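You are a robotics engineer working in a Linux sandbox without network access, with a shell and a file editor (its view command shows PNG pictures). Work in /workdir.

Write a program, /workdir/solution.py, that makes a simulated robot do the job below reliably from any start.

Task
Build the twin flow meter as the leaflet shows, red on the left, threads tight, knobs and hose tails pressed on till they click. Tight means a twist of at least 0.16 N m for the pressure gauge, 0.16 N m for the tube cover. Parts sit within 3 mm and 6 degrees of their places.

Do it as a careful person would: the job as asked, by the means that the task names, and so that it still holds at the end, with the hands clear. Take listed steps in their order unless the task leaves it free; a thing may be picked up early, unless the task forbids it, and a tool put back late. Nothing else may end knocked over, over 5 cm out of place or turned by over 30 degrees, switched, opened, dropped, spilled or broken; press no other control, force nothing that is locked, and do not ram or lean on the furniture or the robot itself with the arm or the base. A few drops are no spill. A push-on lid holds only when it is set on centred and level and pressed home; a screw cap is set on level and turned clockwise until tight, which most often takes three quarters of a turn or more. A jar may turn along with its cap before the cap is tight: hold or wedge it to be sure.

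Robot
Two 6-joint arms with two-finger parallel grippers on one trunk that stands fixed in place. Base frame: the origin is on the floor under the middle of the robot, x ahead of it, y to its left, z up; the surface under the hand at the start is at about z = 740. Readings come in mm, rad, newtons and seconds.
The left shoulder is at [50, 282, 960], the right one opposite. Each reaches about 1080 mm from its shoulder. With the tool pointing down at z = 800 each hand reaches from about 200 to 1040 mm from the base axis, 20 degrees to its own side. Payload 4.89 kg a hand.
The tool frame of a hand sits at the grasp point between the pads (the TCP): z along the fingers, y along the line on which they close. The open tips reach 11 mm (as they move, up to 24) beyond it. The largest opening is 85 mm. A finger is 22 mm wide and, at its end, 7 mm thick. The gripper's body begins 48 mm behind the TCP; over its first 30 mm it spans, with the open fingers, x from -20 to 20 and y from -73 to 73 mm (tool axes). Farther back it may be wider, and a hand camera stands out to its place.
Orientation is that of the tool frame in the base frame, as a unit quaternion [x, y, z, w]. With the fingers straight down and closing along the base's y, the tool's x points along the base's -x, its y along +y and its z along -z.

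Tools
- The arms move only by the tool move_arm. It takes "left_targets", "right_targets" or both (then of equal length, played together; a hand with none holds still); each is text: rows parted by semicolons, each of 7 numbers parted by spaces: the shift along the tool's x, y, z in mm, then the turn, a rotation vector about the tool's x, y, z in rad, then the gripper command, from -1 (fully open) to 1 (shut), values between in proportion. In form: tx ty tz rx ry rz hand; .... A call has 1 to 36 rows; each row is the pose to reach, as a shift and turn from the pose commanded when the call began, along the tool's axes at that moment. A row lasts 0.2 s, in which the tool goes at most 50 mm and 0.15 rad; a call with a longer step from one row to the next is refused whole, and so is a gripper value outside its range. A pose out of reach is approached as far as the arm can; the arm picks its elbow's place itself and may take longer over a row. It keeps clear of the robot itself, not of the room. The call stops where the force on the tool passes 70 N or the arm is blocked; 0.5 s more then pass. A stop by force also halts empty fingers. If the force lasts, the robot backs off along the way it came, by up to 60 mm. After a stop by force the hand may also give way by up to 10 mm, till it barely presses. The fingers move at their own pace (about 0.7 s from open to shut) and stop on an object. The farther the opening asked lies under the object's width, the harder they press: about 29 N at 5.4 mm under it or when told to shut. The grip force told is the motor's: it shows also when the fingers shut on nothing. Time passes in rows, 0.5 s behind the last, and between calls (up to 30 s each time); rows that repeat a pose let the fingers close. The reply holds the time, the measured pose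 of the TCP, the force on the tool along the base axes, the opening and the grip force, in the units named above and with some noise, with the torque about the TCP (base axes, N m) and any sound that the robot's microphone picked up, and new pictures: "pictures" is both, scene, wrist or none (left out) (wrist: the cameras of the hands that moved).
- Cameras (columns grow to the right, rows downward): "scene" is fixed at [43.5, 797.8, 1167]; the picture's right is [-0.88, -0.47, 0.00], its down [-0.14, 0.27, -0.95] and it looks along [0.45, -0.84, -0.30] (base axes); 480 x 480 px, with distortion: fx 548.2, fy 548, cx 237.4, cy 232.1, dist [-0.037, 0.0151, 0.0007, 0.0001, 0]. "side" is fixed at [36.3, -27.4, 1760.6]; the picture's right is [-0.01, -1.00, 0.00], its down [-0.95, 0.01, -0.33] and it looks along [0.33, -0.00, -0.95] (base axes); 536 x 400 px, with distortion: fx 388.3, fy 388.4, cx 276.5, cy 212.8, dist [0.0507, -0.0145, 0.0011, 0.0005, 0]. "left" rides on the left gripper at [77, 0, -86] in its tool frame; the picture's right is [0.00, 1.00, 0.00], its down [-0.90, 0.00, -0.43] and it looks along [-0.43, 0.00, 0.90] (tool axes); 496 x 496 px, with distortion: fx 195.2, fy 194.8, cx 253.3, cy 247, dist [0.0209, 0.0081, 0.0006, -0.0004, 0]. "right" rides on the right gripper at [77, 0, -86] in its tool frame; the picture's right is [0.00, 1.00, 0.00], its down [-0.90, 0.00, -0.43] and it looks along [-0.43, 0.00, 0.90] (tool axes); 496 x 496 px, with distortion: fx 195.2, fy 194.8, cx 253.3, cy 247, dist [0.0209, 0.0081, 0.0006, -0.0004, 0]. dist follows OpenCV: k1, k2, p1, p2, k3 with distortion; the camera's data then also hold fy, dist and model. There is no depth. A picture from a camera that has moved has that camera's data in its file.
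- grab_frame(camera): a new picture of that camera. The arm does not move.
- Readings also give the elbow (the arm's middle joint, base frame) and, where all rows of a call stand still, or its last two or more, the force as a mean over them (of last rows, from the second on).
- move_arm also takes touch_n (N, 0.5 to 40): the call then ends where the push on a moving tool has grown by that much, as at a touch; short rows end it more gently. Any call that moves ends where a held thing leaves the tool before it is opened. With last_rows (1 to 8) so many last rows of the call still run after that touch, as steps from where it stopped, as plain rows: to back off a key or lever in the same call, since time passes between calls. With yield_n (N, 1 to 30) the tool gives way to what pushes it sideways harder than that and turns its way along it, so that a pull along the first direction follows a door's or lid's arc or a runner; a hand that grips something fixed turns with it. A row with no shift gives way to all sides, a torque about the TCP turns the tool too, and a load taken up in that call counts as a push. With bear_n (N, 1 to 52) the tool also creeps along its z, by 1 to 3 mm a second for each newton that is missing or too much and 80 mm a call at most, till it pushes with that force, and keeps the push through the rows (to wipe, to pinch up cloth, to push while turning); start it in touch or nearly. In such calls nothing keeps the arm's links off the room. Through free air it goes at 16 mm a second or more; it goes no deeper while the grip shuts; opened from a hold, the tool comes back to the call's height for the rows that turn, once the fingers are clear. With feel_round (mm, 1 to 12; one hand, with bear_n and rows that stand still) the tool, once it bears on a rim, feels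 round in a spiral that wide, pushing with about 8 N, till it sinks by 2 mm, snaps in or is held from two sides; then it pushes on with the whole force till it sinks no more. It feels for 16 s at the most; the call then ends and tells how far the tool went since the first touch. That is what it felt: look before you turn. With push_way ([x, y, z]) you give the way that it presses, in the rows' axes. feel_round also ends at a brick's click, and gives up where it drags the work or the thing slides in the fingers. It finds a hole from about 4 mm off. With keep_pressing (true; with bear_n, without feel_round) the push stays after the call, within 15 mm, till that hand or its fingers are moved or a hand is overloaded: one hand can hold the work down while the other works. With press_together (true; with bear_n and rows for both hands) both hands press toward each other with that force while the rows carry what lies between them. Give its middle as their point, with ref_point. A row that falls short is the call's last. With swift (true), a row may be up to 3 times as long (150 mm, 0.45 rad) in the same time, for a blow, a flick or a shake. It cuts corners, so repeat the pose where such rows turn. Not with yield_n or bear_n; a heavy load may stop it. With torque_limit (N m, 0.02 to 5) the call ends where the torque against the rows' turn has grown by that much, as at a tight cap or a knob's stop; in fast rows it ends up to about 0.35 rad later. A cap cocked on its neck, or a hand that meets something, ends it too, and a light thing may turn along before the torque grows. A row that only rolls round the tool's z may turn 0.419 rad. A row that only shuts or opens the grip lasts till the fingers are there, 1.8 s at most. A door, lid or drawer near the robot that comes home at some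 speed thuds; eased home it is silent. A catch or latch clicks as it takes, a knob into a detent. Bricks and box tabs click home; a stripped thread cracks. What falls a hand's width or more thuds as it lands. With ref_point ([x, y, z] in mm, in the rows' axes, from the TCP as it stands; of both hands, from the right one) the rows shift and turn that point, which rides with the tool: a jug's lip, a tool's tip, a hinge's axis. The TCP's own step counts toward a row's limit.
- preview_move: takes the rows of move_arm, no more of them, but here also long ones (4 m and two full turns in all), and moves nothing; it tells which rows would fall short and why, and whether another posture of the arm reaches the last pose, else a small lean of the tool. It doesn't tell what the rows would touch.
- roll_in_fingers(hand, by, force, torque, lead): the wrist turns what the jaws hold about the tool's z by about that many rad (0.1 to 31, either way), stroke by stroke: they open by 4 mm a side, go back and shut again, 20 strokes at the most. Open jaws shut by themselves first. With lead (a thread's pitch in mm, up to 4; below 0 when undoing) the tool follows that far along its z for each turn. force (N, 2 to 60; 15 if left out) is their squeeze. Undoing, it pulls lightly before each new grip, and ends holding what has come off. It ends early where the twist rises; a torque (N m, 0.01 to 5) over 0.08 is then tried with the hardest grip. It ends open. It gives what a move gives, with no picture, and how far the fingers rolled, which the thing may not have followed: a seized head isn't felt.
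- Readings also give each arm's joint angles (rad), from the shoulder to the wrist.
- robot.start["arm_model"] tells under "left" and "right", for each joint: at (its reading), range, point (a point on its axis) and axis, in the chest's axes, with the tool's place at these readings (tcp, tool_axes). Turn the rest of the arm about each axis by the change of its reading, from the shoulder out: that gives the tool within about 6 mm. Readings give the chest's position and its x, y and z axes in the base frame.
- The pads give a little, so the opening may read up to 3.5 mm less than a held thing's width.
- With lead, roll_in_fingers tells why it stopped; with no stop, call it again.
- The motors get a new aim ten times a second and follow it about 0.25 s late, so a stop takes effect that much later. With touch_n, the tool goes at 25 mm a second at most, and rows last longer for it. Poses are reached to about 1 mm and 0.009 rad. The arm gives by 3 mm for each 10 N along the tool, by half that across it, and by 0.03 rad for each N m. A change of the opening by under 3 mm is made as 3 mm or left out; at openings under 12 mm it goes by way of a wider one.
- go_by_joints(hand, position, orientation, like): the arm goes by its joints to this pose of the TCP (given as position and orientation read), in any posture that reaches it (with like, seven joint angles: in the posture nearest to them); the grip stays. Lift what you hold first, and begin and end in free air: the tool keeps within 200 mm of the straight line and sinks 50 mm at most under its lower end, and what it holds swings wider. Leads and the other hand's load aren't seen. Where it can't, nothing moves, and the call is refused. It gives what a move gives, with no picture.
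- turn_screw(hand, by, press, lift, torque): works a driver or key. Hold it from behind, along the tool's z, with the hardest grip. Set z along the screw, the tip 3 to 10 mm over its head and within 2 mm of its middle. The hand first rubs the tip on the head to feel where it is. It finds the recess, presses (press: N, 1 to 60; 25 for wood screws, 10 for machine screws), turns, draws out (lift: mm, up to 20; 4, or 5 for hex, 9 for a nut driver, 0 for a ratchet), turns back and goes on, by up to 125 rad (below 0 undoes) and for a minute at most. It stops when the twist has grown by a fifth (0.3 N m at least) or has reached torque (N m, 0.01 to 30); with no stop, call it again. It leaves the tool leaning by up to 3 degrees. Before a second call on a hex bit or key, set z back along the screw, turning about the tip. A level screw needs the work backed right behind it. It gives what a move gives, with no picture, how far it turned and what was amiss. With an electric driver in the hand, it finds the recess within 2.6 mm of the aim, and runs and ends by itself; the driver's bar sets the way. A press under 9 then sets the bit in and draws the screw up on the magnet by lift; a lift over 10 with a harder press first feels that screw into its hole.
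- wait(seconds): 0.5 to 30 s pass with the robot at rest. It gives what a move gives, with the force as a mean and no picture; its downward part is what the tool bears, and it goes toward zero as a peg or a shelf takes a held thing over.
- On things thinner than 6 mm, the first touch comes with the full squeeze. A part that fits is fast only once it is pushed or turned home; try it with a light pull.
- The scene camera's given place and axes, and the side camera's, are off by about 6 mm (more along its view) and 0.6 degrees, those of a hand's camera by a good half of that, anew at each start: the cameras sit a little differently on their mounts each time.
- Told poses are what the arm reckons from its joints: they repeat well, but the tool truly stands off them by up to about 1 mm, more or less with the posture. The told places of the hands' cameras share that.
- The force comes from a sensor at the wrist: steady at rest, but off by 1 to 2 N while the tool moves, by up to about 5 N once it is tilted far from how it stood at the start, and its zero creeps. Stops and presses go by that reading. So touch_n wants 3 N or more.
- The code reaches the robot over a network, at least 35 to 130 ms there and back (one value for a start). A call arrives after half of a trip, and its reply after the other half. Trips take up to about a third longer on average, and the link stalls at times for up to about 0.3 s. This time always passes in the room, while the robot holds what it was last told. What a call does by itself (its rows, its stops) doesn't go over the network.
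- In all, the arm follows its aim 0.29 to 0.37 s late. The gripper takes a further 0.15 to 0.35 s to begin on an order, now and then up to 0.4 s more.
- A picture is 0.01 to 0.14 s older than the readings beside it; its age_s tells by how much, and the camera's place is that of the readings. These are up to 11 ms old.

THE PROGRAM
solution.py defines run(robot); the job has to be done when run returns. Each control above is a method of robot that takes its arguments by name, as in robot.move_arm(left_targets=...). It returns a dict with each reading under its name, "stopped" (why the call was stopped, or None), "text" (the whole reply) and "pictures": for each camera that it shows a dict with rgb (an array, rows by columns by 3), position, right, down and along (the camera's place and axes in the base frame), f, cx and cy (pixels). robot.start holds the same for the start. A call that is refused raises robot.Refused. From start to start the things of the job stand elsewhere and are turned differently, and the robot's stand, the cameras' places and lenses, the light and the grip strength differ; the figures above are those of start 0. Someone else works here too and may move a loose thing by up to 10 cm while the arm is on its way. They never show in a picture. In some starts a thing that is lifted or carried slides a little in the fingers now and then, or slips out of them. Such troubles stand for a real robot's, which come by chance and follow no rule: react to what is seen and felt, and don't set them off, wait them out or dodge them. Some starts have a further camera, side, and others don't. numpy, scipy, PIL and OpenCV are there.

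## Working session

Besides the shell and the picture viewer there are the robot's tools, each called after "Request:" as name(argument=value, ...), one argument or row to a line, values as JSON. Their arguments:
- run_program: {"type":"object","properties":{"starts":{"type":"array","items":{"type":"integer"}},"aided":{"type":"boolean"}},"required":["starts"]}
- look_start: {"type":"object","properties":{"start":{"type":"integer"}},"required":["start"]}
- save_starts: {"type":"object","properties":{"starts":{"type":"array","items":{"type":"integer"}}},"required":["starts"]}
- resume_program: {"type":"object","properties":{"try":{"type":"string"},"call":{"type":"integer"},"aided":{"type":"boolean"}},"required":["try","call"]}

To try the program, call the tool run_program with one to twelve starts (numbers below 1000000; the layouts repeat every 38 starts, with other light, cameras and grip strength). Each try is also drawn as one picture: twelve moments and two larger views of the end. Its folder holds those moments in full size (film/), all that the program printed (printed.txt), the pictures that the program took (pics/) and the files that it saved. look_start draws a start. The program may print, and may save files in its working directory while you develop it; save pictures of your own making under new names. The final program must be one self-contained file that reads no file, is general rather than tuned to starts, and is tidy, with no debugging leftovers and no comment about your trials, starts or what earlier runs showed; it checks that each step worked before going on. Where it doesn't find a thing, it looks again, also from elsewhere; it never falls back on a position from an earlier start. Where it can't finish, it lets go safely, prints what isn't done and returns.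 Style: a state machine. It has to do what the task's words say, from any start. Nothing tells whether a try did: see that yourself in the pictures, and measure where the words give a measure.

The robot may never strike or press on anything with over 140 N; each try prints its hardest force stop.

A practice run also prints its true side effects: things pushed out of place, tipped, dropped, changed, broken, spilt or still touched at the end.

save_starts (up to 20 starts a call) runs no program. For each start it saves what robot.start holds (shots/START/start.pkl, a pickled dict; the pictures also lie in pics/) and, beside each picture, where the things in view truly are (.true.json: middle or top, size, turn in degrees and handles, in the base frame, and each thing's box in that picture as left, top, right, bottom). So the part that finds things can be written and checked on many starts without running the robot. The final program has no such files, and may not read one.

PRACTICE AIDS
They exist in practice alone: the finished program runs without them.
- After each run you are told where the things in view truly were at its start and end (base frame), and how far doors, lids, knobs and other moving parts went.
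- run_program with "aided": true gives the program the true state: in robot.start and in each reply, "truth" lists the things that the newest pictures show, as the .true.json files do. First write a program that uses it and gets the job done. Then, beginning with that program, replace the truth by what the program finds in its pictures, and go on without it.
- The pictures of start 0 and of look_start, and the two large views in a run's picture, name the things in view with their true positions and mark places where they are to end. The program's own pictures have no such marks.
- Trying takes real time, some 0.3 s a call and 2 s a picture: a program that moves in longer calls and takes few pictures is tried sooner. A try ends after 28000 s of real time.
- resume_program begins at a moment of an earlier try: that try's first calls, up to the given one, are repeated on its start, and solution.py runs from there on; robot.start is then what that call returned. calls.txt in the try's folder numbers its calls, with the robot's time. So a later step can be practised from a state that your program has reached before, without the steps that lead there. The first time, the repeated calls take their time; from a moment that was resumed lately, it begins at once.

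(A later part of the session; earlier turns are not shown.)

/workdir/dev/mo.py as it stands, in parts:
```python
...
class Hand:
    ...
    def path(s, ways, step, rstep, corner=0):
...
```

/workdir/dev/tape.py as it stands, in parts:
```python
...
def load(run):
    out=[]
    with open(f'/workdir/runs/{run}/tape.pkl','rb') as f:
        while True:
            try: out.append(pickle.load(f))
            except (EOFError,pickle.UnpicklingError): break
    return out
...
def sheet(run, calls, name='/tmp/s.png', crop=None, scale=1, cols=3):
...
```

View /tmp/s.png

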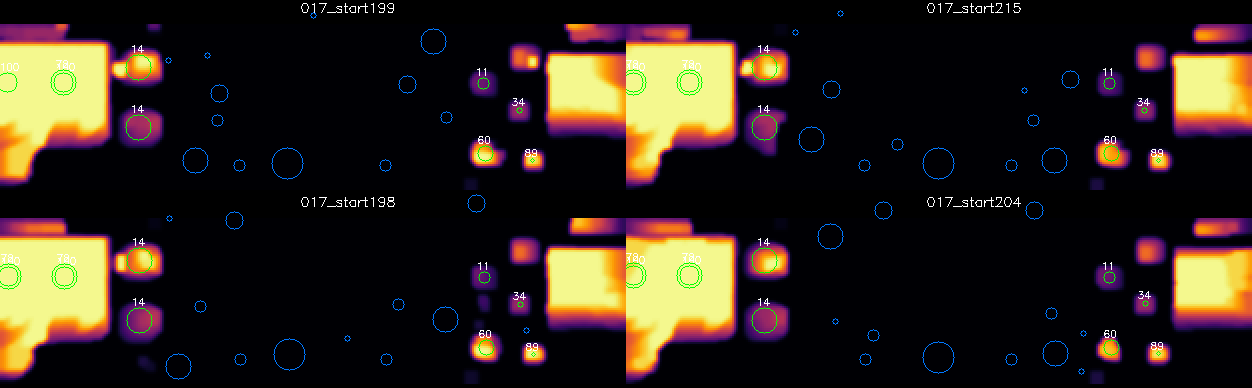

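Request:
run_program(
  starts=[236,237,242,253,263,255,259,264,265,252],
  aided=true,
)

```text
start 236: the program ran to its end; ended at 823 s after 567 calls; force stops 0; side effects: none; picture: runs/019_start236/film.png
truly, at the start (base frame, mm): sintered filter middle [336.0, -216.0, 745.0], turned -2.0 degrees; flow tube middle [548.0, 110.0, 792.0], turned -90.0 degrees; red float middle [517.0, 51.0, 759.0], turned -169.0 degrees; flow tube middle [548.0, -110.0, 792.0], turned -90.0 degrees; green float middle [505.0, 319.0, 759.0], turned -52.0 degrees; pressure gauge middle [540.0, -36.0, 771.0], turned -145.0 degrees; tube cover middle [488.0, 198.0, 769.0], turned -66.0 degrees; red valve knob middle [339.0, -118.0, 759.0], turned -90.0 degrees; hose tail middle [465.0, 126.0, 758.0], turned 7.0 degrees; tube cover middle [558.0, -203.0, 769.0], turned 47.0 degrees; green valve knob middle [312.0, 245.0, 753.0], turned 71.0 degrees; hose tail middle [469.0, -171.0, 758.0], turned 8.0 degrees; light wall switch middle [786.0, 120.0, 1148.0], turned to 8.0 degrees (shut -8.0, open 8.0); retaining knob middle [423.0, -373.0, 836.0], turned -90.0 degrees; wire liner middle [540.0, 330.0, 794.0], turned -90.0 degrees; push-on nozzle middle [530.0, 260.0, 780.0], turned -90.0 degrees
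truly, at the end (base frame, mm): sintered filter middle [441.0, -1.0, 795.0], turned -125.0 degrees; flow tube middle [446.0, 65.0, 828.0], turned -90.0 degrees; red float middle [446.0, 65.0, 817.0], turned 175.0 degrees; flow tube middle [444.0, -67.0, 828.0], turned -75.0 degrees; green float middle [444.0, -68.0, 817.0], turned -128.0 degrees; pressure gauge middle [441.0, -1.0, 827.0], turned -136.0 degrees; tube cover middle [446.0, 65.0, 838.0], turned 112.0 degrees; red valve knob middle [394.0, 45.0, 803.0], turned -30.0 degrees; hose tail middle [392.0, -88.0, 811.0], turned -119.0 degrees; tube cover middle [444.0, -67.0, 838.0], turned -112.0 degrees; green valve knob middle [393.0, -45.0, 803.0], turned -179.0 degrees; hose tail middle [394.0, 88.0, 811.0], turned 120.0 degrees; retaining knob middle [423.0, -457.0, 836.0], turned -90.0 degrees; retaining knob middle [423.0, -373.0, 836.0], turned -90.0 degrees; torch leaflet middle [692.0, 435.0, 873.0], turned -90.0 degrees; wire drive leaflet middle [692.0, -435.0, 873.0], turned -90.0 degrees
truly, parts that move: light wall switch turns from -8 (shut) to 8 (open) degrees: 8 at the start, 8 to 8 on the way, 8 at the end
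inspect: the hose tail is not where it was
The flow meter is built.

start 237: the program ran to its end; ended at 699 s after 481 calls; force stops 0; side effects: none; picture: runs/019_start237/film.png
truly, at the start (base frame, mm): sintered filter middle [440.0, -166.0, 745.0], turned 4.0 degrees; flow tube middle [598.0, 160.0, 792.0], turned -90.0 degrees; red float middle [433.0, -106.0, 759.0], turned 34.0 degrees; flow tube middle [598.0, -60.0, 792.0], turned -90.0 degrees; green float middle [371.0, 52.0, 749.0], turned 9.0 degrees; pressure gauge middle [594.0, 13.0, 771.0], turned 115.0 degrees; tube cover middle [412.0, 232.0, 768.0], turned -111.0 degrees; red valve knob middle [490.0, -89.0, 759.0], turned 0.0 degrees; hose tail middle [526.0, 251.0, 758.0], turned 53.0 degrees; tube cover middle [590.0, -125.0, 801.0], turned -90.0 degrees; green valve knob middle [476.0, 193.0, 759.0], turned 177.0 degrees; hose tail middle [530.0, -93.0, 775.0], turned -90.0 degrees; wire drive leaflet middle [742.0, -385.0, 873.0], turned -90.0 degrees; light wall switch middle [836.0, 170.0, 1148.0], turned to 8.0 degrees (shut -8.0, open 8.0); retaining knob middle [473.0, -323.0, 836.0], turned -90.0 degrees; push-on nozzle middle [580.0, 310.0, 780.0], turned -90.0 degrees
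truly, at the end (base frame, mm): sintered filter middle [489.0, 48.0, 795.0], turned -45.0 degrees; flow tube middle [492.0, -18.0, 828.0], turned -104.0 degrees; red float middle [491.0, 114.0, 817.0], turned 64.0 degrees; flow tube middle [492.0, 113.0, 828.0], turned -75.0 degrees; green float middle [491.0, -18.0, 817.0], turned 6.0 degrees; pressure gauge middle [488.0, 47.0, 827.0], turned 135.0 degrees; tube cover middle [492.0, -19.0, 838.0], turned -159.0 degrees; red valve knob middle [440.0, 92.0, 803.0], turned 0.0 degrees; hose tail middle [440.0, -41.0, 811.0], turned 106.0 degrees; tube cover middle [492.0, 113.0, 838.0], turned -45.0 degrees; green valve knob middle [440.0, 2.0, 803.0], turned 132.0 degrees; hose tail middle [440.0, 135.0, 811.0], turned -65.0 degrees; retaining knob middle [473.0, -407.0, 836.0], turned -90.0 degrees; wire liner middle [590.0, 380.0, 794.0], turned -90.0 degrees; torch leaflet middle [742.0, 485.0, 873.0], turned -90.0 degrees; burnt drive roll middle [473.0, -407.0, 815.0], turned -90.0 degrees
truly, parts that move: light wall switch turns from -8 (shut) to 8 (open) degrees: 8 at the start, 8 to 8 on the way, 8 at the end
seat: the right tube cover did not go in
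The flow meter is built.

start 242: the program ran to its end; ended at 750 s after 550 calls; force stops 0; side effects: none; picture: runs/019_start242/film.png
truly, at the start (base frame, mm): sintered filter middle [409.0, 217.0, 745.0], turned 174.0 degrees; flow tube middle [448.0, 110.0, 792.0], turned -90.0 degrees; red float middle [392.0, -155.0, 759.0], turned 58.0 degrees; flow tube middle [448.0, -110.0, 792.0], turned -90.0 degrees; green float middle [467.0, 215.0, 749.0], turned 150.0 degrees; pressure gauge middle [445.0, 0.0, 775.0], turned -90.0 degrees; tube cover middle [440.0, 175.0, 801.0], turned -90.0 degrees; red valve knob middle [224.0, -83.0, 754.0], turned -146.0 degrees; hose tail middle [380.0, 170.0, 758.0], turned 28.0 degrees; tube cover middle [264.0, -162.0, 769.0], turned 163.0 degrees; green valve knob middle [223.0, 144.0, 754.0], turned 144.0 degrees; hose tail middle [413.0, -97.0, 758.0], turned -63.0 degrees; room light switch middle [686.0, 320.0, 1148.0], turned to 8.0 degrees (shut -8.0, open 8.0); torch leaflet middle [592.0, 435.0, 873.0], turned -90.0 degrees; light wall switch middle [686.0, 120.0, 1148.0], turned to 8.0 degrees (shut -8.0, open 8.0); wire liner middle [440.0, 330.0, 794.0], turned -90.0 degrees
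truly, at the end (base frame, mm): sintered filter middle [340.0, 0.0, 795.0], turned 166.0 degrees; flow tube middle [344.0, -65.0, 828.0], turned -120.0 degrees; red float middle [343.0, 66.0, 817.0], turned 94.0 degrees; flow tube middle [344.0, 67.0, 828.0], turned -75.0 degrees; green float middle [345.0, -66.0, 817.0], turned 121.0 degrees; pressure gauge middle [341.0, 1.0, 827.0], turned -66.0 degrees; tube cover middle [345.0, 67.0, 838.0], turned -93.0 degrees; red valve knob middle [293.0, 46.0, 803.0], turned -107.0 degrees; hose tail middle [293.0, -87.0, 811.0], turned 106.0 degrees; tube cover middle [345.0, -65.0, 838.0], turned 174.0 degrees; green valve knob middle [293.0, -44.0, 803.0], turned 94.0 degrees; hose tail middle [293.0, 89.0, 811.0], turned 120.0 degrees; retaining knob middle [323.0, -457.0, 836.0], turned -90.0 degrees; retaining knob middle [323.0, -373.0, 836.0], turned -90.0 degrees; wire drive leaflet middle [592.0, -435.0, 873.0], turned -90.0 degrees; torch leaflet middle [592.0, 435.0, 873.0], turned -90.0 degrees
truly, parts that move: room light switch turns from -8 (shut) to 8 (open) degrees: 8 at the start, 8 to 8 on the way, 8 at the end; light wall switch turns from -8 (shut) to 8 (open) degrees: 8 at the start, 8 to 8 on the way, 8 at the end
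inspect: the tube cover is not where it was
The flow meter is built.

start 253: the program ran to its end; ended at 634 s after 458 calls; force stops 0; side effects: none; picture: runs/019_start253/film.png
truly, at the start (base frame, mm): sintered filter middle [268.0, -146.0, 749.0], turned -94.0 degrees; flow tube middle [498.0, 110.0, 792.0], turned -90.0 degrees; red float middle [298.0, -214.0, 745.0], turned -174.0 degrees; flow tube middle [498.0, -110.0, 792.0], turned -90.0 degrees; green float middle [385.0, 130.0, 759.0], turned 74.0 degrees; pressure gauge middle [495.0, 0.0, 775.0], turned -90.0 degrees; tube cover middle [490.0, 175.0, 801.0], turned -90.0 degrees; red valve knob middle [383.0, -160.0, 759.0], turned -99.0 degrees; hose tail middle [430.0, 143.0, 775.0], turned -90.0 degrees; tube cover middle [458.0, -190.0, 768.0], turned 174.0 degrees; green valve knob middle [368.0, 199.0, 759.0], turned 78.0 degrees; hose tail middle [466.0, -61.0, 758.0], turned -57.0 degrees; light wall switch middle [736.0, 120.0, 1148.0], turned to 8.0 degrees (shut -8.0, open 8.0); wire drive leaflet middle [642.0, -435.0, 873.0], turned -90.0 degrees; room light switch middle [736.0, 320.0, 1148.0], turned to 8.0 degrees (shut -8.0, open 8.0); flow meter leaflet middle [642.0, 0.0, 873.0], turned -90.0 degrees
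truly, at the end (base frame, mm): flow tube middle [393.0, -65.0, 828.0], turned -105.0 degrees; red float middle [392.0, 67.0, 817.0], turned -86.0 degrees; flow tube middle [393.0, 67.0, 828.0], turned -75.0 degrees; green float middle [394.0, -66.0, 817.0], turned 56.0 degrees; pressure gauge middle [389.0, 1.0, 827.0], turned -80.0 degrees; tube cover middle [393.0, 67.0, 838.0], turned -95.0 degrees; red valve knob middle [341.0, 46.0, 803.0], turned -23.0 degrees; hose tail middle [341.0, 89.0, 811.0], turned -105.0 degrees; tube cover middle [393.0, -65.0, 838.0], turned -128.0 degrees; green valve knob middle [341.0, -44.0, 803.0], turned 47.0 degrees; hose tail middle [342.0, -87.0, 811.0], turned 106.0 degrees; retaining knob middle [373.0, -457.0, 836.0], turned -90.0 degrees; retaining knob middle [373.0, -373.0, 836.0], turned -90.0 degrees; torch leaflet middle [642.0, 435.0, 873.0], turned -90.0 degrees; wire drive leaflet middle [642.0, -435.0, 873.0], turned -90.0 degrees; burnt drive roll middle [373.0, -457.0, 815.0], turned -90.0 degrees
truly, parts that move: light wall switch turns from -8 (shut) to 8 (open) degrees: 8 at the start, 8 to 8 on the way, 8 at the end; room light switch turns from -8 (shut) to 8 (open) degrees: 8 at the start, 8 to 8 on the way, 8 at the end
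The flow meter is built.

start 263: the program ran to its end; ended at 688 s after 515 calls; force stops 0; side effects: none; picture: runs/019_start263/film.png
truly, at the start (base frame, mm): sintered filter middle [364.0, 215.0, 759.0], turned -36.0 degrees; flow tube middle [448.0, 60.0, 792.0], turned -90.0 degrees; red float middle [419.0, -102.0, 759.0], turned -53.0 degrees; flow tube middle [448.0, -160.0, 792.0], turned -90.0 degrees; green float middle [247.0, -46.0, 759.0], turned -13.0 degrees; pressure gauge middle [445.0, -50.0, 775.0], turned -90.0 degrees; tube cover middle [354.0, 150.0, 769.0], turned -177.0 degrees; red valve knob middle [254.0, -193.0, 759.0], turned -58.0 degrees; hose tail middle [348.0, 100.0, 758.0], turned -83.0 degrees; tube cover middle [387.0, -237.0, 768.0], turned 51.0 degrees; green valve knob middle [242.0, 112.0, 759.0], turned 129.0 degrees; hose tail middle [455.0, -274.0, 754.0], turned -15.0 degrees; room light switch middle [686.0, 270.0, 1148.0], turned to 8.0 degrees (shut -8.0, open 8.0); torch leaflet middle [592.0, 385.0, 873.0], turned -90.0 degrees; light wall switch middle [686.0, 70.0, 1148.0], turned to 8.0 degrees (shut -8.0, open 8.0); wire liner middle [440.0, 280.0, 794.0], turned -90.0 degrees
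truly, at the end (base frame, mm): flow tube middle [345.0, 15.0, 828.0], turned -90.0 degrees; red float middle [345.0, 16.0, 817.0], turned -28.0 degrees; flow tube middle [344.0, -118.0, 828.0], turned -71.0 degrees; pressure gauge middle [341.0, -51.0, 827.0], turned -99.0 degrees; tube cover middle [344.0, -117.0, 838.0], turned -174.0 degrees; red valve knob middle [293.0, -6.0, 803.0], turned -28.0 degrees; hose tail middle [293.0, 37.0, 811.0], turned 133.0 degrees; tube cover middle [345.0, 15.0, 838.0], turned -63.0 degrees; green valve knob middle [292.0, -96.0, 803.0], turned 105.0 degrees; hose tail middle [292.0, -139.0, 811.0], turned -165.0 degrees; retaining knob middle [323.0, -423.0, 836.0], turned -90.0 degrees; retaining knob middle [323.0, -507.0, 836.0], turned -90.0 degrees; wire drive leaflet middle [592.0, -485.0, 873.0], turned -90.0 degrees; rusty drive roll middle [323.0, -423.0, 815.0], turned -90.0 degrees; torch neck middle [400.0, 500.0, 805.0], turned -90.0 degrees; torch leaflet middle [592.0, 385.0, 873.0], turned -90.0 degrees
truly, parts that move: room light switch turns from -8 (shut) to 8 (open) degrees: 8 at the start, 8 to 8 on the way, 8 at the end; light wall switch turns from -8 (shut) to 8 (open) degrees: 8 at the start, 8 to 8 on the way, 8 at the end
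pick: the part slipped out of the fingers
set_down: the tube cover slipped away
The flow meter is built.

start 255: the program ran to its end; ended at 768 s after 552 calls; force stops 0; side effects: none; picture: runs/019_start255/film.png
truly, at the start (base frame, mm): sintered filter middle [229.0, -64.0, 749.0], turned 114.0 degrees; flow tube middle [448.0, 60.0, 792.0], turned -90.0 degrees; red float middle [228.0, -219.0, 749.0], turned 92.0 degrees; flow tube middle [448.0, -160.0, 792.0], turned -90.0 degrees; green float middle [311.0, 169.0, 745.0], turned -178.0 degrees; pressure gauge middle [445.0, -50.0, 775.0], turned -90.0 degrees; tube cover middle [238.0, 187.0, 768.0], turned 67.0 degrees; red valve knob middle [226.0, -166.0, 755.0], turned -146.0 degrees; hose tail middle [443.0, 17.0, 758.0], turned 154.0 degrees; tube cover middle [293.0, -245.0, 769.0], turned 13.0 degrees; green valve knob middle [259.0, 124.0, 759.0], turned -101.0 degrees; hose tail middle [423.0, -210.0, 759.0], turned 145.0 degrees; light wall switch middle [686.0, 70.0, 1148.0], turned to 8.0 degrees (shut -8.0, open 8.0); flow meter leaflet middle [592.0, -50.0, 873.0], turned -90.0 degrees; push-on nozzle middle [430.0, 210.0, 780.0], turned -90.0 degrees; wire liner middle [440.0, 280.0, 794.0], turned -90.0 degrees
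truly, at the end (base frame, mm): sintered filter middle [339.0, -50.0, 795.0], turned 108.0 degrees; flow tube middle [343.0, 16.0, 828.0], turned -105.0 degrees; red float middle [343.0, 17.0, 817.0], turned 121.0 degrees; flow tube middle [342.0, -116.0, 828.0], turned -74.0 degrees; green float middle [343.0, -115.0, 817.0], turned -166.0 degrees; pressure gauge middle [339.0, -50.0, 827.0], turned -79.0 degrees; tube cover middle [343.0, 16.0, 838.0], turned 141.0 degrees; red valve knob middle [291.0, -5.0, 803.0], turned -120.0 degrees; hose tail middle [291.0, 38.0, 811.0], turned 121.0 degrees; tube cover middle [343.0, -116.0, 838.0], turned 9.0 degrees; green valve knob middle [291.0, -95.0, 803.0], turned -110.0 degrees; hose tail middle [291.0, -138.0, 811.0], turned -134.0 degrees; retaining knob middle [323.0, -423.0, 836.0], turned -90.0 degrees; retaining knob middle [323.0, -507.0, 836.0], turned -90.0 degrees; wire drive leaflet middle [592.0, -485.0, 873.0], turned -90.0 degrees; torch neck middle [400.0, 500.0, 805.0], turned -90.0 degrees
truly, parts that move: light wall switch turns from -8 (shut) to 8 (open) degrees: 8 at the start, 8 to 8 on the way, 8 at the end
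The flow meter is built.

start 259: the program ran to its end; ended at 767 s after 546 calls; force stops 0; side effects: none; picture: runs/019_start259/film.png
truly, at the start (base frame, mm): sintered filter middle [547.0, -19.0, 759.0], turned -94.0 degrees; flow tube middle [548.0, 60.0, 792.0], turned -90.0 degrees; red float middle [559.0, -298.0, 759.0], turned 10.0 degrees; flow tube middle [548.0, -160.0, 792.0], turned -90.0 degrees; green float middle [529.0, 96.0, 759.0], turned -89.0 degrees; pressure gauge middle [330.0, 33.0, 761.0], turned 12.0 degrees; tube cover middle [537.0, 162.0, 768.0], turned 66.0 degrees; red valve knob middle [396.0, -200.0, 759.0], turned 159.0 degrees; hose tail middle [466.0, 170.0, 749.0], turned 79.0 degrees; tube cover middle [540.0, -225.0, 801.0], turned -90.0 degrees; green valve knob middle [398.0, 143.0, 759.0], turned 56.0 degrees; hose tail middle [487.0, -226.0, 758.0], turned 64.0 degrees; push-on nozzle middle [530.0, 210.0, 780.0], turned -90.0 degrees; wire liner middle [540.0, 280.0, 794.0], turned -90.0 degrees; heavy contact tip middle [465.0, 260.0, 769.0], turned -90.0 degrees; gas diffuser middle [425.0, 207.0, 756.0], turned -90.0 degrees
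truly, at the end (base frame, mm): sintered filter middle [440.0, -51.0, 795.0], turned -108.0 degrees; flow tube middle [443.0, -117.0, 828.0], turned -105.0 degrees; red float middle [444.0, 16.0, 817.0], turned 65.0 degrees; flow tube middle [445.0, 15.0, 828.0], turned -76.0 degrees; green float middle [443.0, -117.0, 817.0], turned -116.0 degrees; pressure gauge middle [440.0, -51.0, 827.0], turned 7.0 degrees; tube cover middle [443.0, -117.0, 838.0], turned -82.0 degrees; red valve knob middle [393.0, -5.0, 803.0], turned 180.0 degrees; hose tail middle [391.0, -138.0, 811.0], turned 29.0 degrees; tube cover middle [445.0, 15.0, 838.0], turned -51.0 degrees; green valve knob middle [392.0, -95.0, 803.0], turned 25.0 degrees; hose tail middle [393.0, 38.0, 811.0], turned -105.0 degrees; retaining knob middle [423.0, -423.0, 836.0], turned -90.0 degrees; retaining knob middle [423.0, -507.0, 836.0], turned -90.0 degrees; wire drive leaflet middle [692.0, -485.0, 873.0], turned -90.0 degrees; rusty drive roll middle [423.0, -423.0, 815.0], turned -90.0 degrees
truly, parts that move: light wall switch turns from -8 (shut) to 8 (open) degrees: 8 at the start, 8 to 8 on the way, 8 at the end
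pick: the fingers did not shut on the hose tail
The flow meter is built.

start 264: the program ran to its end; ended at 961 s after 681 calls; force stops 0; side effects: fm tail weld on the floor; picture: runs/019_start264/film.png
truly, at the start (base frame, mm): sintered filter middle [329.0, 243.0, 759.0], turned 159.0 degrees; flow tube middle [498.0, 210.0, 792.0], turned -90.0 degrees; red float middle [299.0, 77.0, 759.0], turned 57.0 degrees; flow tube middle [498.0, -10.0, 792.0], turned -90.0 degrees; green float middle [383.0, 393.0, 759.0], turned -152.0 degrees; pressure gauge middle [480.0, 125.0, 771.0], turned 93.0 degrees; tube cover middle [470.0, 300.0, 768.0], turned -65.0 degrees; red valve knob middle [272.0, -8.0, 749.0], turned -152.0 degrees; hose tail middle [410.0, 314.0, 749.0], turned -79.0 degrees; tube cover middle [315.0, -88.0, 768.0], turned 110.0 degrees; green valve knob middle [307.0, 294.0, 759.0], turned -50.0 degrees; hose tail middle [417.0, -62.0, 758.0], turned -26.0 degrees; room light switch middle [736.0, 420.0, 1148.0], turned to 8.0 degrees (shut -8.0, open 8.0); flow meter leaflet middle [642.0, 100.0, 873.0], turned -90.0 degrees; torch leaflet middle [642.0, 535.0, 873.0], turned -90.0 degrees; wire liner middle [490.0, 430.0, 794.0], turned -90.0 degrees
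truly, at the end (base frame, mm): sintered filter middle [329.0, 243.0, 759.0], turned 159.0 degrees; flow tube middle [498.0, 210.0, 792.0], turned -90.0 degrees; red float middle [299.0, 77.0, 759.0], turned 57.0 degrees; flow tube middle [498.0, -10.0, 792.0], turned -90.0 degrees; green float middle [383.0, 393.0, 759.0], turned -152.0 degrees; pressure gauge middle [378.0, 265.0, 771.0], turned -103.0 degrees; tube cover middle [460.0, 24.0, 769.0], turned 179.0 degrees; red valve knob middle [342.0, 145.0, 803.0], turned -151.0 degrees; hose tail middle [-156.0, -331.0, 8.0], turned -35.0 degrees; tube cover middle [315.0, -88.0, 768.0], turned 110.0 degrees; green valve knob middle [342.0, 55.0, 803.0], turned -116.0 degrees; hose tail middle [341.0, 188.0, 811.0], turned -90.0 degrees; wire liner middle [490.0, 430.0, 794.0], turned -90.0 degrees; retaining knob middle [373.0, -357.0, 836.0], turned -90.0 degrees; torch leaflet middle [642.0, 535.0, 873.0], turned -90.0 degrees; push-on nozzle middle [480.0, 360.0, 780.0], turned -90.0 degrees
truly, parts that move: room light switch turns from -8 (shut) to 8 (open) degrees: 8 at the start, 8 to 8 on the way, 8 at the end
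set_down: the part slipped out of the fingers
pick: the fingers did not shut on the hose tail
pick: the fingers did not shut on the hose tail
pick: the fingers did not shut on the hose tail
pick: the fingers did not shut on the hose tail
pick: the fingers did not shut on the hose tail
pick: the fingers did not shut on the hose tail
pick: the fingers did not shut on the hose tail
pick: the fingers did not shut on the hose tail
pick: the fingers did not shut on the hose tail
seat: the right hose tail did not go in
Not done: right hose tail, filter, gauge, left flow tube, right flow tube, left red float, right green float, left tube cover, right tube cover

start 265: the program ran to its end; ended at 705 s after 485 calls; force stops 0; side effects: none; picture: runs/019_start265/film.png
truly, at the start (base frame, mm): sintered filter middle [451.0, -130.0, 759.0], turned 35.0 degrees; flow tube middle [598.0, 160.0, 792.0], turned -90.0 degrees; red float middle [428.0, -85.0, 759.0], turned 26.0 degrees; flow tube middle [598.0, -60.0, 792.0], turned -90.0 degrees; green float middle [488.0, 360.0, 759.0], turned 159.0 degrees; pressure gauge middle [415.0, 265.0, 765.0], turned 53.0 degrees; tube cover middle [526.0, 265.0, 769.0], turned -42.0 degrees; red valve knob middle [389.0, -126.0, 759.0], turned -175.0 degrees; hose tail middle [505.0, 198.0, 758.0], turned 101.0 degrees; tube cover middle [604.0, 13.0, 769.0], turned -136.0 degrees; green valve knob middle [387.0, 170.0, 759.0], turned -62.0 degrees; hose tail middle [613.0, -114.0, 758.0], turned -70.0 degrees; room light switch middle [836.0, 370.0, 1148.0], turned to 8.0 degrees (shut -8.0, open 8.0); push-on nozzle middle [580.0, 310.0, 780.0], turned -90.0 degrees; wire liner middle [590.0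, 380.0, 794.0], turned -90.0 degrees; retaining knob middle [473.0, -323.0, 836.0], turned -90.0 degrees
truly, at the end (base frame, mm): sintered filter middle [491.0, 49.0, 795.0], turned 32.0 degrees; flow tube middle [496.0, 114.0, 828.0], turned -88.0 degrees; red float middle [496.0, 114.0, 817.0], turned 54.0 degrees; flow tube middle [492.0, -18.0, 828.0], turned -106.0 degrees; green float middle [492.0, -17.0, 817.0], turned 131.0 degrees; pressure gauge middle [490.0, 48.0, 827.0], turned 62.0 degrees; tube cover middle [496.0, 114.0, 838.0], turned 126.0 degrees; red valve knob middle [444.0, 95.0, 803.0], turned -162.0 degrees; hose tail middle [445.0, 138.0, 811.0], turned 119.0 degrees; tube cover middle [492.0, -18.0, 838.0], turned 113.0 degrees; green valve knob middle [441.0, 5.0, 803.0], turned -79.0 degrees; hose tail middle [440.0, -38.0, 811.0], turned 104.0 degrees; retaining knob middle [473.0, -407.0, 836.0], turned -90.0 degrees; wire liner middle [590.0, 380.0, 794.0], turned -90.0 degrees; torch leaflet middle [742.0, 485.0, 873.0], turned -90.0 degrees; burnt drive roll middle [473.0, -407.0, 815.0], turned -90.0 degrees
truly, parts that move: room light switch turns from -8 (shut) to 8 (open) degrees: 8 at the start, 8 to 8 on the way, 8 at the end
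The flow meter is built.

start 252: the program ran to its end; ended at 659 s after 446 calls; force stops 0; side effects: none; picture: runs/019_start252/film.png
truly, at the start (base frame, mm): sintered filter middle [221.0, -59.0, 749.0], turned 33.0 degrees; flow tube middle [448.0, 60.0, 792.0], turned -90.0 degrees; red float middle [410.0, -115.0, 759.0], turned -19.0 degrees; flow tube middle [448.0, -160.0, 792.0], turned -90.0 degrees; green float middle [314.0, 91.0, 759.0], turned 97.0 degrees; pressure gauge middle [445.0, -50.0, 775.0], turned -90.0 degrees; tube cover middle [249.0, 195.0, 769.0], turned -79.0 degrees; red valve knob middle [225.0, -199.0, 754.0], turned 152.0 degrees; hose tail middle [420.0, 110.0, 758.0], turned -35.0 degrees; tube cover middle [440.0, -225.0, 801.0], turned -90.0 degrees; green valve knob middle [224.0, 114.0, 754.0], turned -80.0 degrees; hose tail middle [322.0, -215.0, 758.0], turned 0.0 degrees; light wall switch middle [686.0, 70.0, 1148.0], turned to 8.0 degrees (shut -8.0, open 8.0); room light switch middle [686.0, 270.0, 1148.0], turned to 8.0 degrees (shut -8.0, open 8.0); wire drive leaflet middle [595.0, -483.0, 873.0], turned -90.0 degrees; wire liner middle [440.0, 280.0, 794.0], turned -90.0 degrees
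truly, at the end (base frame, mm): sintered filter middle [340.0, -51.0, 795.0], turned 58.0 degrees; flow tube middle [344.0, 16.0, 828.0], turned -105.0 degrees; red float middle [343.0, 15.0, 817.0], turned 17.0 degrees; flow tube middle [343.0, -116.0, 828.0], turned -74.0 degrees; green float middle [344.0, -115.0, 817.0], turned 119.0 degrees; pressure gauge middle [340.0, -50.0, 827.0], turned -96.0 degrees; tube cover middle [344.0, -116.0, 838.0], turned 96.0 degrees; red valve knob middle [292.0, -5.0, 803.0], turned -140.0 degrees; hose tail middle [292.0, -138.0, 811.0], turned -136.0 degrees; tube cover middle [344.0, 16.0, 838.0], turned -54.0 degrees; green valve knob middle [292.0, -95.0, 803.0], turned -87.0 degrees; hose tail middle [292.0, 38.0, 811.0], turned -118.0 degrees; retaining knob middle [323.0, -423.0, 836.0], turned -90.0 degrees; retaining knob middle [323.0, -507.0, 836.0], turned -90.0 degrees; rusty drive roll middle [323.0, -423.0, 815.0], turned -90.0 degrees; wire drive leaflet middle [595.0, -483.0, 873.0], turned -90.0 degrees
truly, parts that move: light wall switch turns from -8 (shut) to 8 (open) degrees: 8 at the start, 8 to 8 on the way, 8 at the end; room light switch turns from -8 (shut) to 8 (open) degrees: 8 at the start, 8 to 8 on the way, 8 at the end
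The flow meter is built.
```

```bash
cd /workdir && grep -n "" runs/019_start264/log.txt | sed -n '/CHOOSE right hose tail/,$p' | cut -d: -f2- | cut -c1-230 | head -75
```

```text
CHOOSE right hose tail #146 t188 pic40 left
  chose left MOVE c66 tilt21 w36+10 [100.0, 200.0, -18.0]
INSPECT right hose tail #147 t188 pic40 left
    #149 209.2 l4 [458.9, 373.5, 899.3] w46.2 F[-0.0, -1.0, 0.0] Tz-0.02 
    #152 210.8 l3 [524.4, 249.2, 898.7] w46.2 F[-0.0, -0.0, 0.0] Tz0.00 
    #154 213.0 l6 [441.7, 308.4, 838.5] w46.2 F[-0.0, 0.0, 1.0] Tz-0.01 
  seen q0.50 err[-0.1, -0.5, -0.9] lean 90/90 MOVE c67 tilt21 w36+10
PICK right hose tail #156 t213 pic43 left
    #157 214.8 l1 [441.5, 307.4, 836.6] w46.2 F[-0.0, 0.0, 1.0] Tz0.02 
    #158 218.1 l12 [460.8, 299.8, 784.5] w46.2 F[-0.0, 0.0, 1.0] Tz0.01 {'touch_n': 4.0}
    #159 219.7 l1 [460.7, 299.9, 784.8] w36.3 F[-0.0, 0.0, 1.0] Tz0.01 
    #160 221.1 l3 [460.6, 299.9, 814.6] w36.3 F[-0.0, -0.0, 1.0] Tz0.02 
SET_DOWN right hose tail #160 t221 pic43 left
    #162 225.7 l18 [460.1, 32.7, 802.6] w36.3 F[0.0, -0.0, -0.0] Tz-0.02 
    #163 227.8 l7 [460.1, 32.5, 788.7] w36.3 F[0.0, -0.0, -1.0] Tz-0.03 {'touch_n': 4.0} stopped in row 7 (left hand): touch
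    #164 229.1 l1 [460.1, 32.5, 788.9] w48.5 F[0.0, -1.0, -0.0] Tz-0.03 
    #165 230.5 l3 [459.3, 32.7, 824.1] w48.5 F[-0.0, -0.0, -0.0] Tz-0.03 
CHOOSE right hose tail #165 t230 pic43 left
  chose left MOVE c69 tilt0 w47+10 [40.0, 215.0, -37.0]
INSPECT right hose tail #166 t230 pic43 left
    #168 233.1 l7 [480.1, 289.6, 899.4] w56.2 F[-0.0, -0.0, 0.0] Tz0.00 
    #171 234.7 l3 [340.0, 290.0, 898.6] w56.2 F[-0.0, 0.0, -0.0] Tz-0.01 
    #173 236.7 l5 [410.1, 316.3, 801.8] w56.2 F[-0.0, -1.0, 0.0] Tz0.00 
  seen q0.72 err[-0.7, 1.0, -0.7] lean 90/90 MOVE c68 tilt0 w47+10
PICK right hose tail #175 t237 pic46 left
    #176 238.3 l1 [409.1, 317.1, 800.7] w56.2 F[-1.0, -0.0, 0.0] Tz0.00 
    #177 240.5 l7 [409.3, 316.9, 766.2] w56.2 F[-0.0, 0.0, 0.0] Tz0.01 {'touch_n': 4.0}
    #178 242.7 l1 [409.2, 316.8, 766.5] w46.2 F[-0.0, -0.0, 0.0] Tz0.01 
    #179 244.1 l3 [409.1, 316.9, 796.1] w46.2 F[-0.0, 0.0, -0.0] Tz-0.01 
SET_DOWN right hose tail #179 t244 pic46 left
    #181 247.9 l17 [342.2, -22.0, 900.5] w0.0 F[-1.0, -0.0, 0.0] Tz-0.01  heard: thud stopped in row 12 (left hand): the held thing left the tool
  TROUBLE the part slipped out of the fingers
RECOVER right hose tail #181 t248 pic46 left
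    #182 249.2 l1 [342.5, -22.0, 900.5] w11.8 F[-0.0, 0.0, 0.0] Tz0.00  heard: thud
    #183 250.8 l4 [342.0, -21.8, 940.2] w11.8 F[-0.0, -1.0, 0.0] Tz-0.04 
FIND_BLOCK right hose tail #183 t251 pic46 left
    #184 252.8 l6 [429.4, 149.7, 1050.9] w84.7 F[-1.0, -0.0, 0.0] Tz-0.03 
    #184 252.8 r6 [429.7, -150.0, 1050.1] w85.1 F[-0.0, -1.0, 0.0] Tz-0.01 
SURVEY right hose tail #186 t253 pic48 left
    #187 255.7 l4 [385.2, 379.2, 945.5] w84.7 F[-0.0, -0.0, 0.0] Tz-0.02 
    #187 255.7 r4 [383.7, 79.2, 945.5] w85.1 F[-0.0, -1.0, 0.0] Tz0.00 
    #190 257.3 l3 [384.1, 269.7, 944.9] w84.7 F[-0.0, -0.0, -0.0] Tz-0.01 
    #190 257.3 r3 [384.4, -30.8, 945.9] w85.1 F[-0.0, -0.0, 0.0] Tz-0.01 
    #193 259.0 l3 [384.4, 159.4, 945.5] w84.7 F[-0.0, 0.0, 0.0] Tz-0.01 
    #193 259.0 r3 [383.7, -140.4, 946.0] w85.1 F[0.0, -0.0, -0.0] Tz-0.01 
    #196 260.6 l3 [384.7, 49.3, 946.3] w84.7 F[-1.0, -1.0, 0.0] Tz-0.01 
    #196 260.6 r3 [384.5, -250.4, 945.8] w85.1 F[0.0, 0.0, 0.0] Tz0.00 
    #199 262.2 l2 [474.7, 50.2, 945.2] w84.7 F[-0.0, -0.0, -0.0] Tz0.00 
    #199 262.2 r2 [474.0, -250.5, 945.1] w85.1 F[0.0, -1.0, 0.0] Tz-0.01 
    #202 264.8 l3 [473.7, 158.9, 946.1] w84.7 F[0.0, -0.0, 0.0] Tz-0.01 
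    #202 264.8 r3 [474.0, -140.8, 944.9] w85.1 F[0.0, -1.0, 0.0] Tz0.00 
    #205 266.5 l3 [474.0, 269.4, 945.4] w84.7 F[-0.0, -0.0, -0.0] Tz-0.01 
    #205 266.5 r3 [473.9, -30.4, 945.6] w85.1 F[0.0, -2.0, 0.0] Tz0.00 
    #208 268.1 l3 [474.1, 379.4, 945.8] w84.7 F[-0.0, -0.0, 0.0] Tz-0.02 
    #208 268.1 r3 [474.2, 79.9, 946.0] w85.1 F[0.0, -1.0, -0.0] Tz-0.01 
    #211 270.5 l2 [549.4, 380.2, 945.0] w84.7 F[-0.0, -1.0, 0.0] Tz-0.01 
    #211 270.5 r2 [549.7, 78.4, 945.8] w85.1 F[-0.0, 0.0, -0.0] Tz-0.01 
    #214 273.1 l3 [549.9, 269.0, 945.4] w84.7 F[-1.0, -1.0, 0.0] Tz-0.02 
    #214 273.1 r3 [549.1, -30.6, 945.5] w85.1 F[1.0, 0.0, 0.0] Tz-0.01 
    #217 274.7 l3 [549.3, 158.8, 945.4] w84.7 F[0.0, -0.0, -0.0] Tz-0.02 
    #217 274.7 r3 [549.2, -140.4, 945.8] w85.1 F[-0.0, -0.0, 0.0] Tz0.00 
    #220 276.4 l3 [549.0, 49.6, 945.5] w84.7 F[-0.0, -0.0, 0.0] Tz-0.02 
    #220 276.4 r3 [549.2, -250.4, 945.5] w85.1 F[1.0, -0.0, -1.0] Tz0.00 
MAP right hose tail #222 t276 pic72 left
  block [368.9, 100.7, 785.6, 0.2] found [('gauge', [-114.0, -149.0, -24.0], 64, 0.36), ('tube cover', [90.0, -77.0, -16.0], 90, 0.62), ('tube cover', [-55.0, -189.0, -17.0], 90, 0.55), ('flow tube', [128.0, 110.0, 6.0], 0, 0.69),
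CHOOSE right hose tail #222 t276 pic72 left
    #223 308.6 r5 [498.5, -600.0, 1000.5] w85.1 F[1.0, -0.0, -0.0] Tz-0.01 
  chose left SEAT c6 tilt0 w8+10 [117.0, 50.0, -13.0]
INSPECT right hose tail #224 t309 pic72 left
    #226 311.0 l4 [454.6, 216.7, 898.7] w18.1 F[-0.0, -1.0, 1.0] Tz-0.01 
    #229 312.7 l3 [553.2, 117.6, 899.4] w18.1 F[-0.0, -0.0, 0.0] Tz-0.01 
    #231 314.4 l4 [486.0, 149.1, 841.7] w18.1 F[-0.0, -0.0, 1.0] Tz-0.01 
  seen q0.72 err[145.2, -37.8, -33.9] lean 3/0 SEAT c6 tilt3 w8+10
PICK right hose tail #233 t314 pic75 left
    #234 316.9 l1 [483.0, 147.9, 845.8] w18.1 F[-1.0, -0.0, 0.0] Tz-0.01 
```

```bash
cd /workdir && grep -B14 -A3 "TROUBLE" runs/019_start263/log.txt | cut -c1-230
```

```text
  block [320.7, -51.3, -0.4] q0.86
  seated True err[1.5, 0.6, -0.4] lean 0/0
CHOOSE left tube cover #340 t433 pic75 right
  chose right PASS_ON c25 tilt7 w36+10 [35.0, 205.0, -20.0]
INSPECT left tube cover #341 t433 pic75 right
    #343 435.5 r3 [325.7, 86.2, 915.0] w46.4 F[-0.0, -0.0, 0.0] Tz0.02 
    #346 436.9 r3 [334.2, 227.2, 915.6] w46.4 F[-0.0, -0.0, 0.0] Tz0.03 
    #348 438.8 r5 [354.3, 154.7, 830.7] w46.4 F[-1.0, 1.0, 1.0] Tz0.01 
  seen q0.57 err[1.4, 4.0, -3.2] lean 96/91 PASS_ON c24 tilt6 w36+10
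PICK left tube cover #350 t439 pic78 right
    #351 440.2 r1 [354.5, 154.1, 830.8] w46.4 F[-0.0, 1.0, 0.0] Tz0.01 
    #352 443.1 r11 [360.5, 153.5, 779.1] w46.4 F[-1.0, 1.0, 0.0] Tz0.03 {'touch_n': 4.0}
    #353 445.0 r1 [360.4, 153.5, 779.2] w35.5 F[-0.0, 1.0, 0.0] Tz0.01 
    #354 446.3 r3 [360.7, 153.8, 809.5] w22.8 F[-0.0, -0.0, 0.0] Tz0.00  stopped in row 3 (right hand): the held thing left the tool
  TROUBLE the part slipped out of the fingers
RECOVER left tube cover #354 t446 pic78 right
    #355 448.9 r10 [360.4, 153.9, 928.9] w0.0 F[-0.0, 1.0, -0.0] Tz-0.01 
FIND_BLOCK left tube cover #355 t449 pic78 right
    #356 452.4 l14 [430.0, 149.6, 1050.8] w85.2 F[0.0, -0.0, -0.0] Tz0.02 
    #356 452.4 r14 [430.1, -149.9, 1050.4] w0.0 F[-0.0, 0.0, -0.0] Tz0.02 
SET_DOWN left tube cover #358 t452 pic80 right
    #359 454.9 l6 [449.1, 601.0, 999.4] w85.2 F[0.0, -0.0, 0.0] Tz0.01 
    #361 458.4 r14 [293.5, 134.9, 797.3] w0.0 F[-1.0, 0.0, 0.0] Tz0.04 
  TROUBLE the tube cover slipped away
RECOVER left tube cover #361 t458 pic80 right
    #362 459.7 r1 [293.5, 134.9, 797.3] w12.0 F[-1.0, 0.0, 0.0] Tz0.03 
    #363 461.2 r4 [294.0, 134.2, 836.6] w12.0 F[-0.0, 0.0, -1.0] Tz-0.01 
```

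```bash
cd /workdir && export OMP_NUM_THREADS=1 OPENBLAS_NUM_THREADS=1 && for d in runs/01[3-9]_start*; do if grep -q "slipped" $d/log.txt 2>/dev/null; then echo "== $d"; grep -B4 -m1 "slipped" $d/log.txt | cut -c1-170; grep -c "slipped" $d/log.txt; fi; done; cat > /tmp/g.py <<'EOF'
import sys; sys.path.insert(0,'/workdir/dev')
from tape import *
T=load('019_start264'); sheet(T,[167+2,184+1,200,203,206,227,230,232,218],cols=3)
EOF
python3 /tmp/g.py
```

```text
== runs/013_start55
    #134 156.0 l1 [529.1, 94.1, 806.0] w7.3 F[0.0, 1.0, 1.0] Tz-0.03 
    #135 157.3 l3 [528.9, 94.2, 835.4] w7.3 F[0.0, 1.0, -0.0] Tz-0.02 
SEAT left hose tail #135 t157 pic40 left
    #137 158.7 l9 [495.5, 72.5, 928.7] w0.0 F[0.0, 1.0, 0.0] Tz-0.01  heard: thud stopped in row 4 (left hand): the held thing left the tool
  TROUBLE the part slipped out of the fingers
1
== runs/013_start67
PICK right hose tail #146 t182 pic43 right
    #147 185.9 r12 [394.3, -172.0, 810.0] w20.4 F[-1.0, -0.0, -0.0] Tz0.01 
    #148 188.1 r7 [407.8, -178.9, 781.7] w20.4 F[-1.0, -0.0, 1.0] Tz0.00 {'touch_n': 4.0}
    #149 189.7 r1 [408.3, -179.4, 781.5] w0.0 F[-1.0, -1.0, 1.0] Tz0.01  stopped in row 1 (right hand): the held thing left the tool
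  TROUBLE the part slipped out of the fingers
1
== runs/014_start92
    #108 124.2 l1 [283.3, 167.5, 779.1] w19.3 F[0.0, -1.0, 1.0] Tz0.01 
    #109 125.5 l3 [282.9, 166.5, 808.5] w19.3 F[1.0, -0.0, -1.0] Tz0.01 
HAND_OVER left hose tail #109 t126 pic35 left
    #110 127.1 l7 [304.9, 137.5, 909.7] w0.0 F[-1.0, 0.0, -1.0] Tz0.02  heard: thud stopped in row 5 (left hand): the held thing left the tool
  TROUBLE the part slipped out of the fingers
1
== runs/014_start95
    #158 191.4 l1 [471.2, 114.8, 777.8] w18.9 F[0.0, 0.0, 1.0] Tz0.02 
    #159 192.7 l3 [471.8, 114.9, 807.8] w18.9 F[0.0, 0.0, -0.0] Tz0.00 
HAND_OVER right hose tail #159 t193 pic43 left
    #160 194.4 l9 [483.4, 68.4, 916.1] w0.0 F[0.0, -1.0, -0.0] Tz-0.02  heard: thud stopped in row 6 (left hand): the held thing left the tool
  TROUBLE the part slipped out of the fingers
1
== runs/017_start201
    #158 191.8 r1 [300.5, -214.8, 778.0] w18.8 F[0.0, 0.0, 1.0] Tz-0.01 
    #159 193.1 r3 [300.2, -214.9, 807.9] w15.5 F[-0.0, -0.0, -0.0] Tz-0.02 
HAND_OVER right hose tail #159 t193 pic43 right
    #160 193.8 r13 [300.2, -214.8, 814.2] w0.0 F[-0.0, 0.0, -0.0] Tz-0.03  stopped in row 1 (right hand): the held thing left the tool
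  TROUBLE the part slipped out of the fingers
1
== runs/019_start263
    #351 440.2 r1 [354.5, 154.1, 830.8] w46.4 F[-0.0, 1.0, 0.0] Tz0.01 
    #352 443.1 r11 [360.5, 153.5, 779.1] w46.4 F[-1.0, 1.0, 0.0] Tz0.03 {'touch_n': 4.0}
    #353 445.0 r1 [360.4, 153.5, 779.2] w35.5 F[-0.0, 1.0, 0.0] Tz0.01 
    #354 446.3 r3 [360.7, 153.8, 809.5] w22.8 F[-0.0, -0.0, 0.0] Tz0.00  stopped in row 3 (right hand): the held thing left the tool
  TROUBLE the part slipped out of the fingers
2
== runs/019_start264
    #178 242.7 l1 [409.2, 316.8, 766.5] w46.2 F[-0.0, -0.0, 0.0] Tz0.01 
    #179 244.1 l3 [409.1, 316.9, 796.1] w46.2 F[-0.0, 0.0, -0.0] Tz-0.01 
SET_DOWN right hose tail #179 t244 pic46 left
    #181 247.9 l17 [342.2, -22.0, 900.5] w0.0 F[-1.0, -0.0, 0.0] Tz-0.01  heard: thud stopped in row 12 (left hand): the held thing left the tool
  TROUBLE the part slipped out of the fingers
1
```

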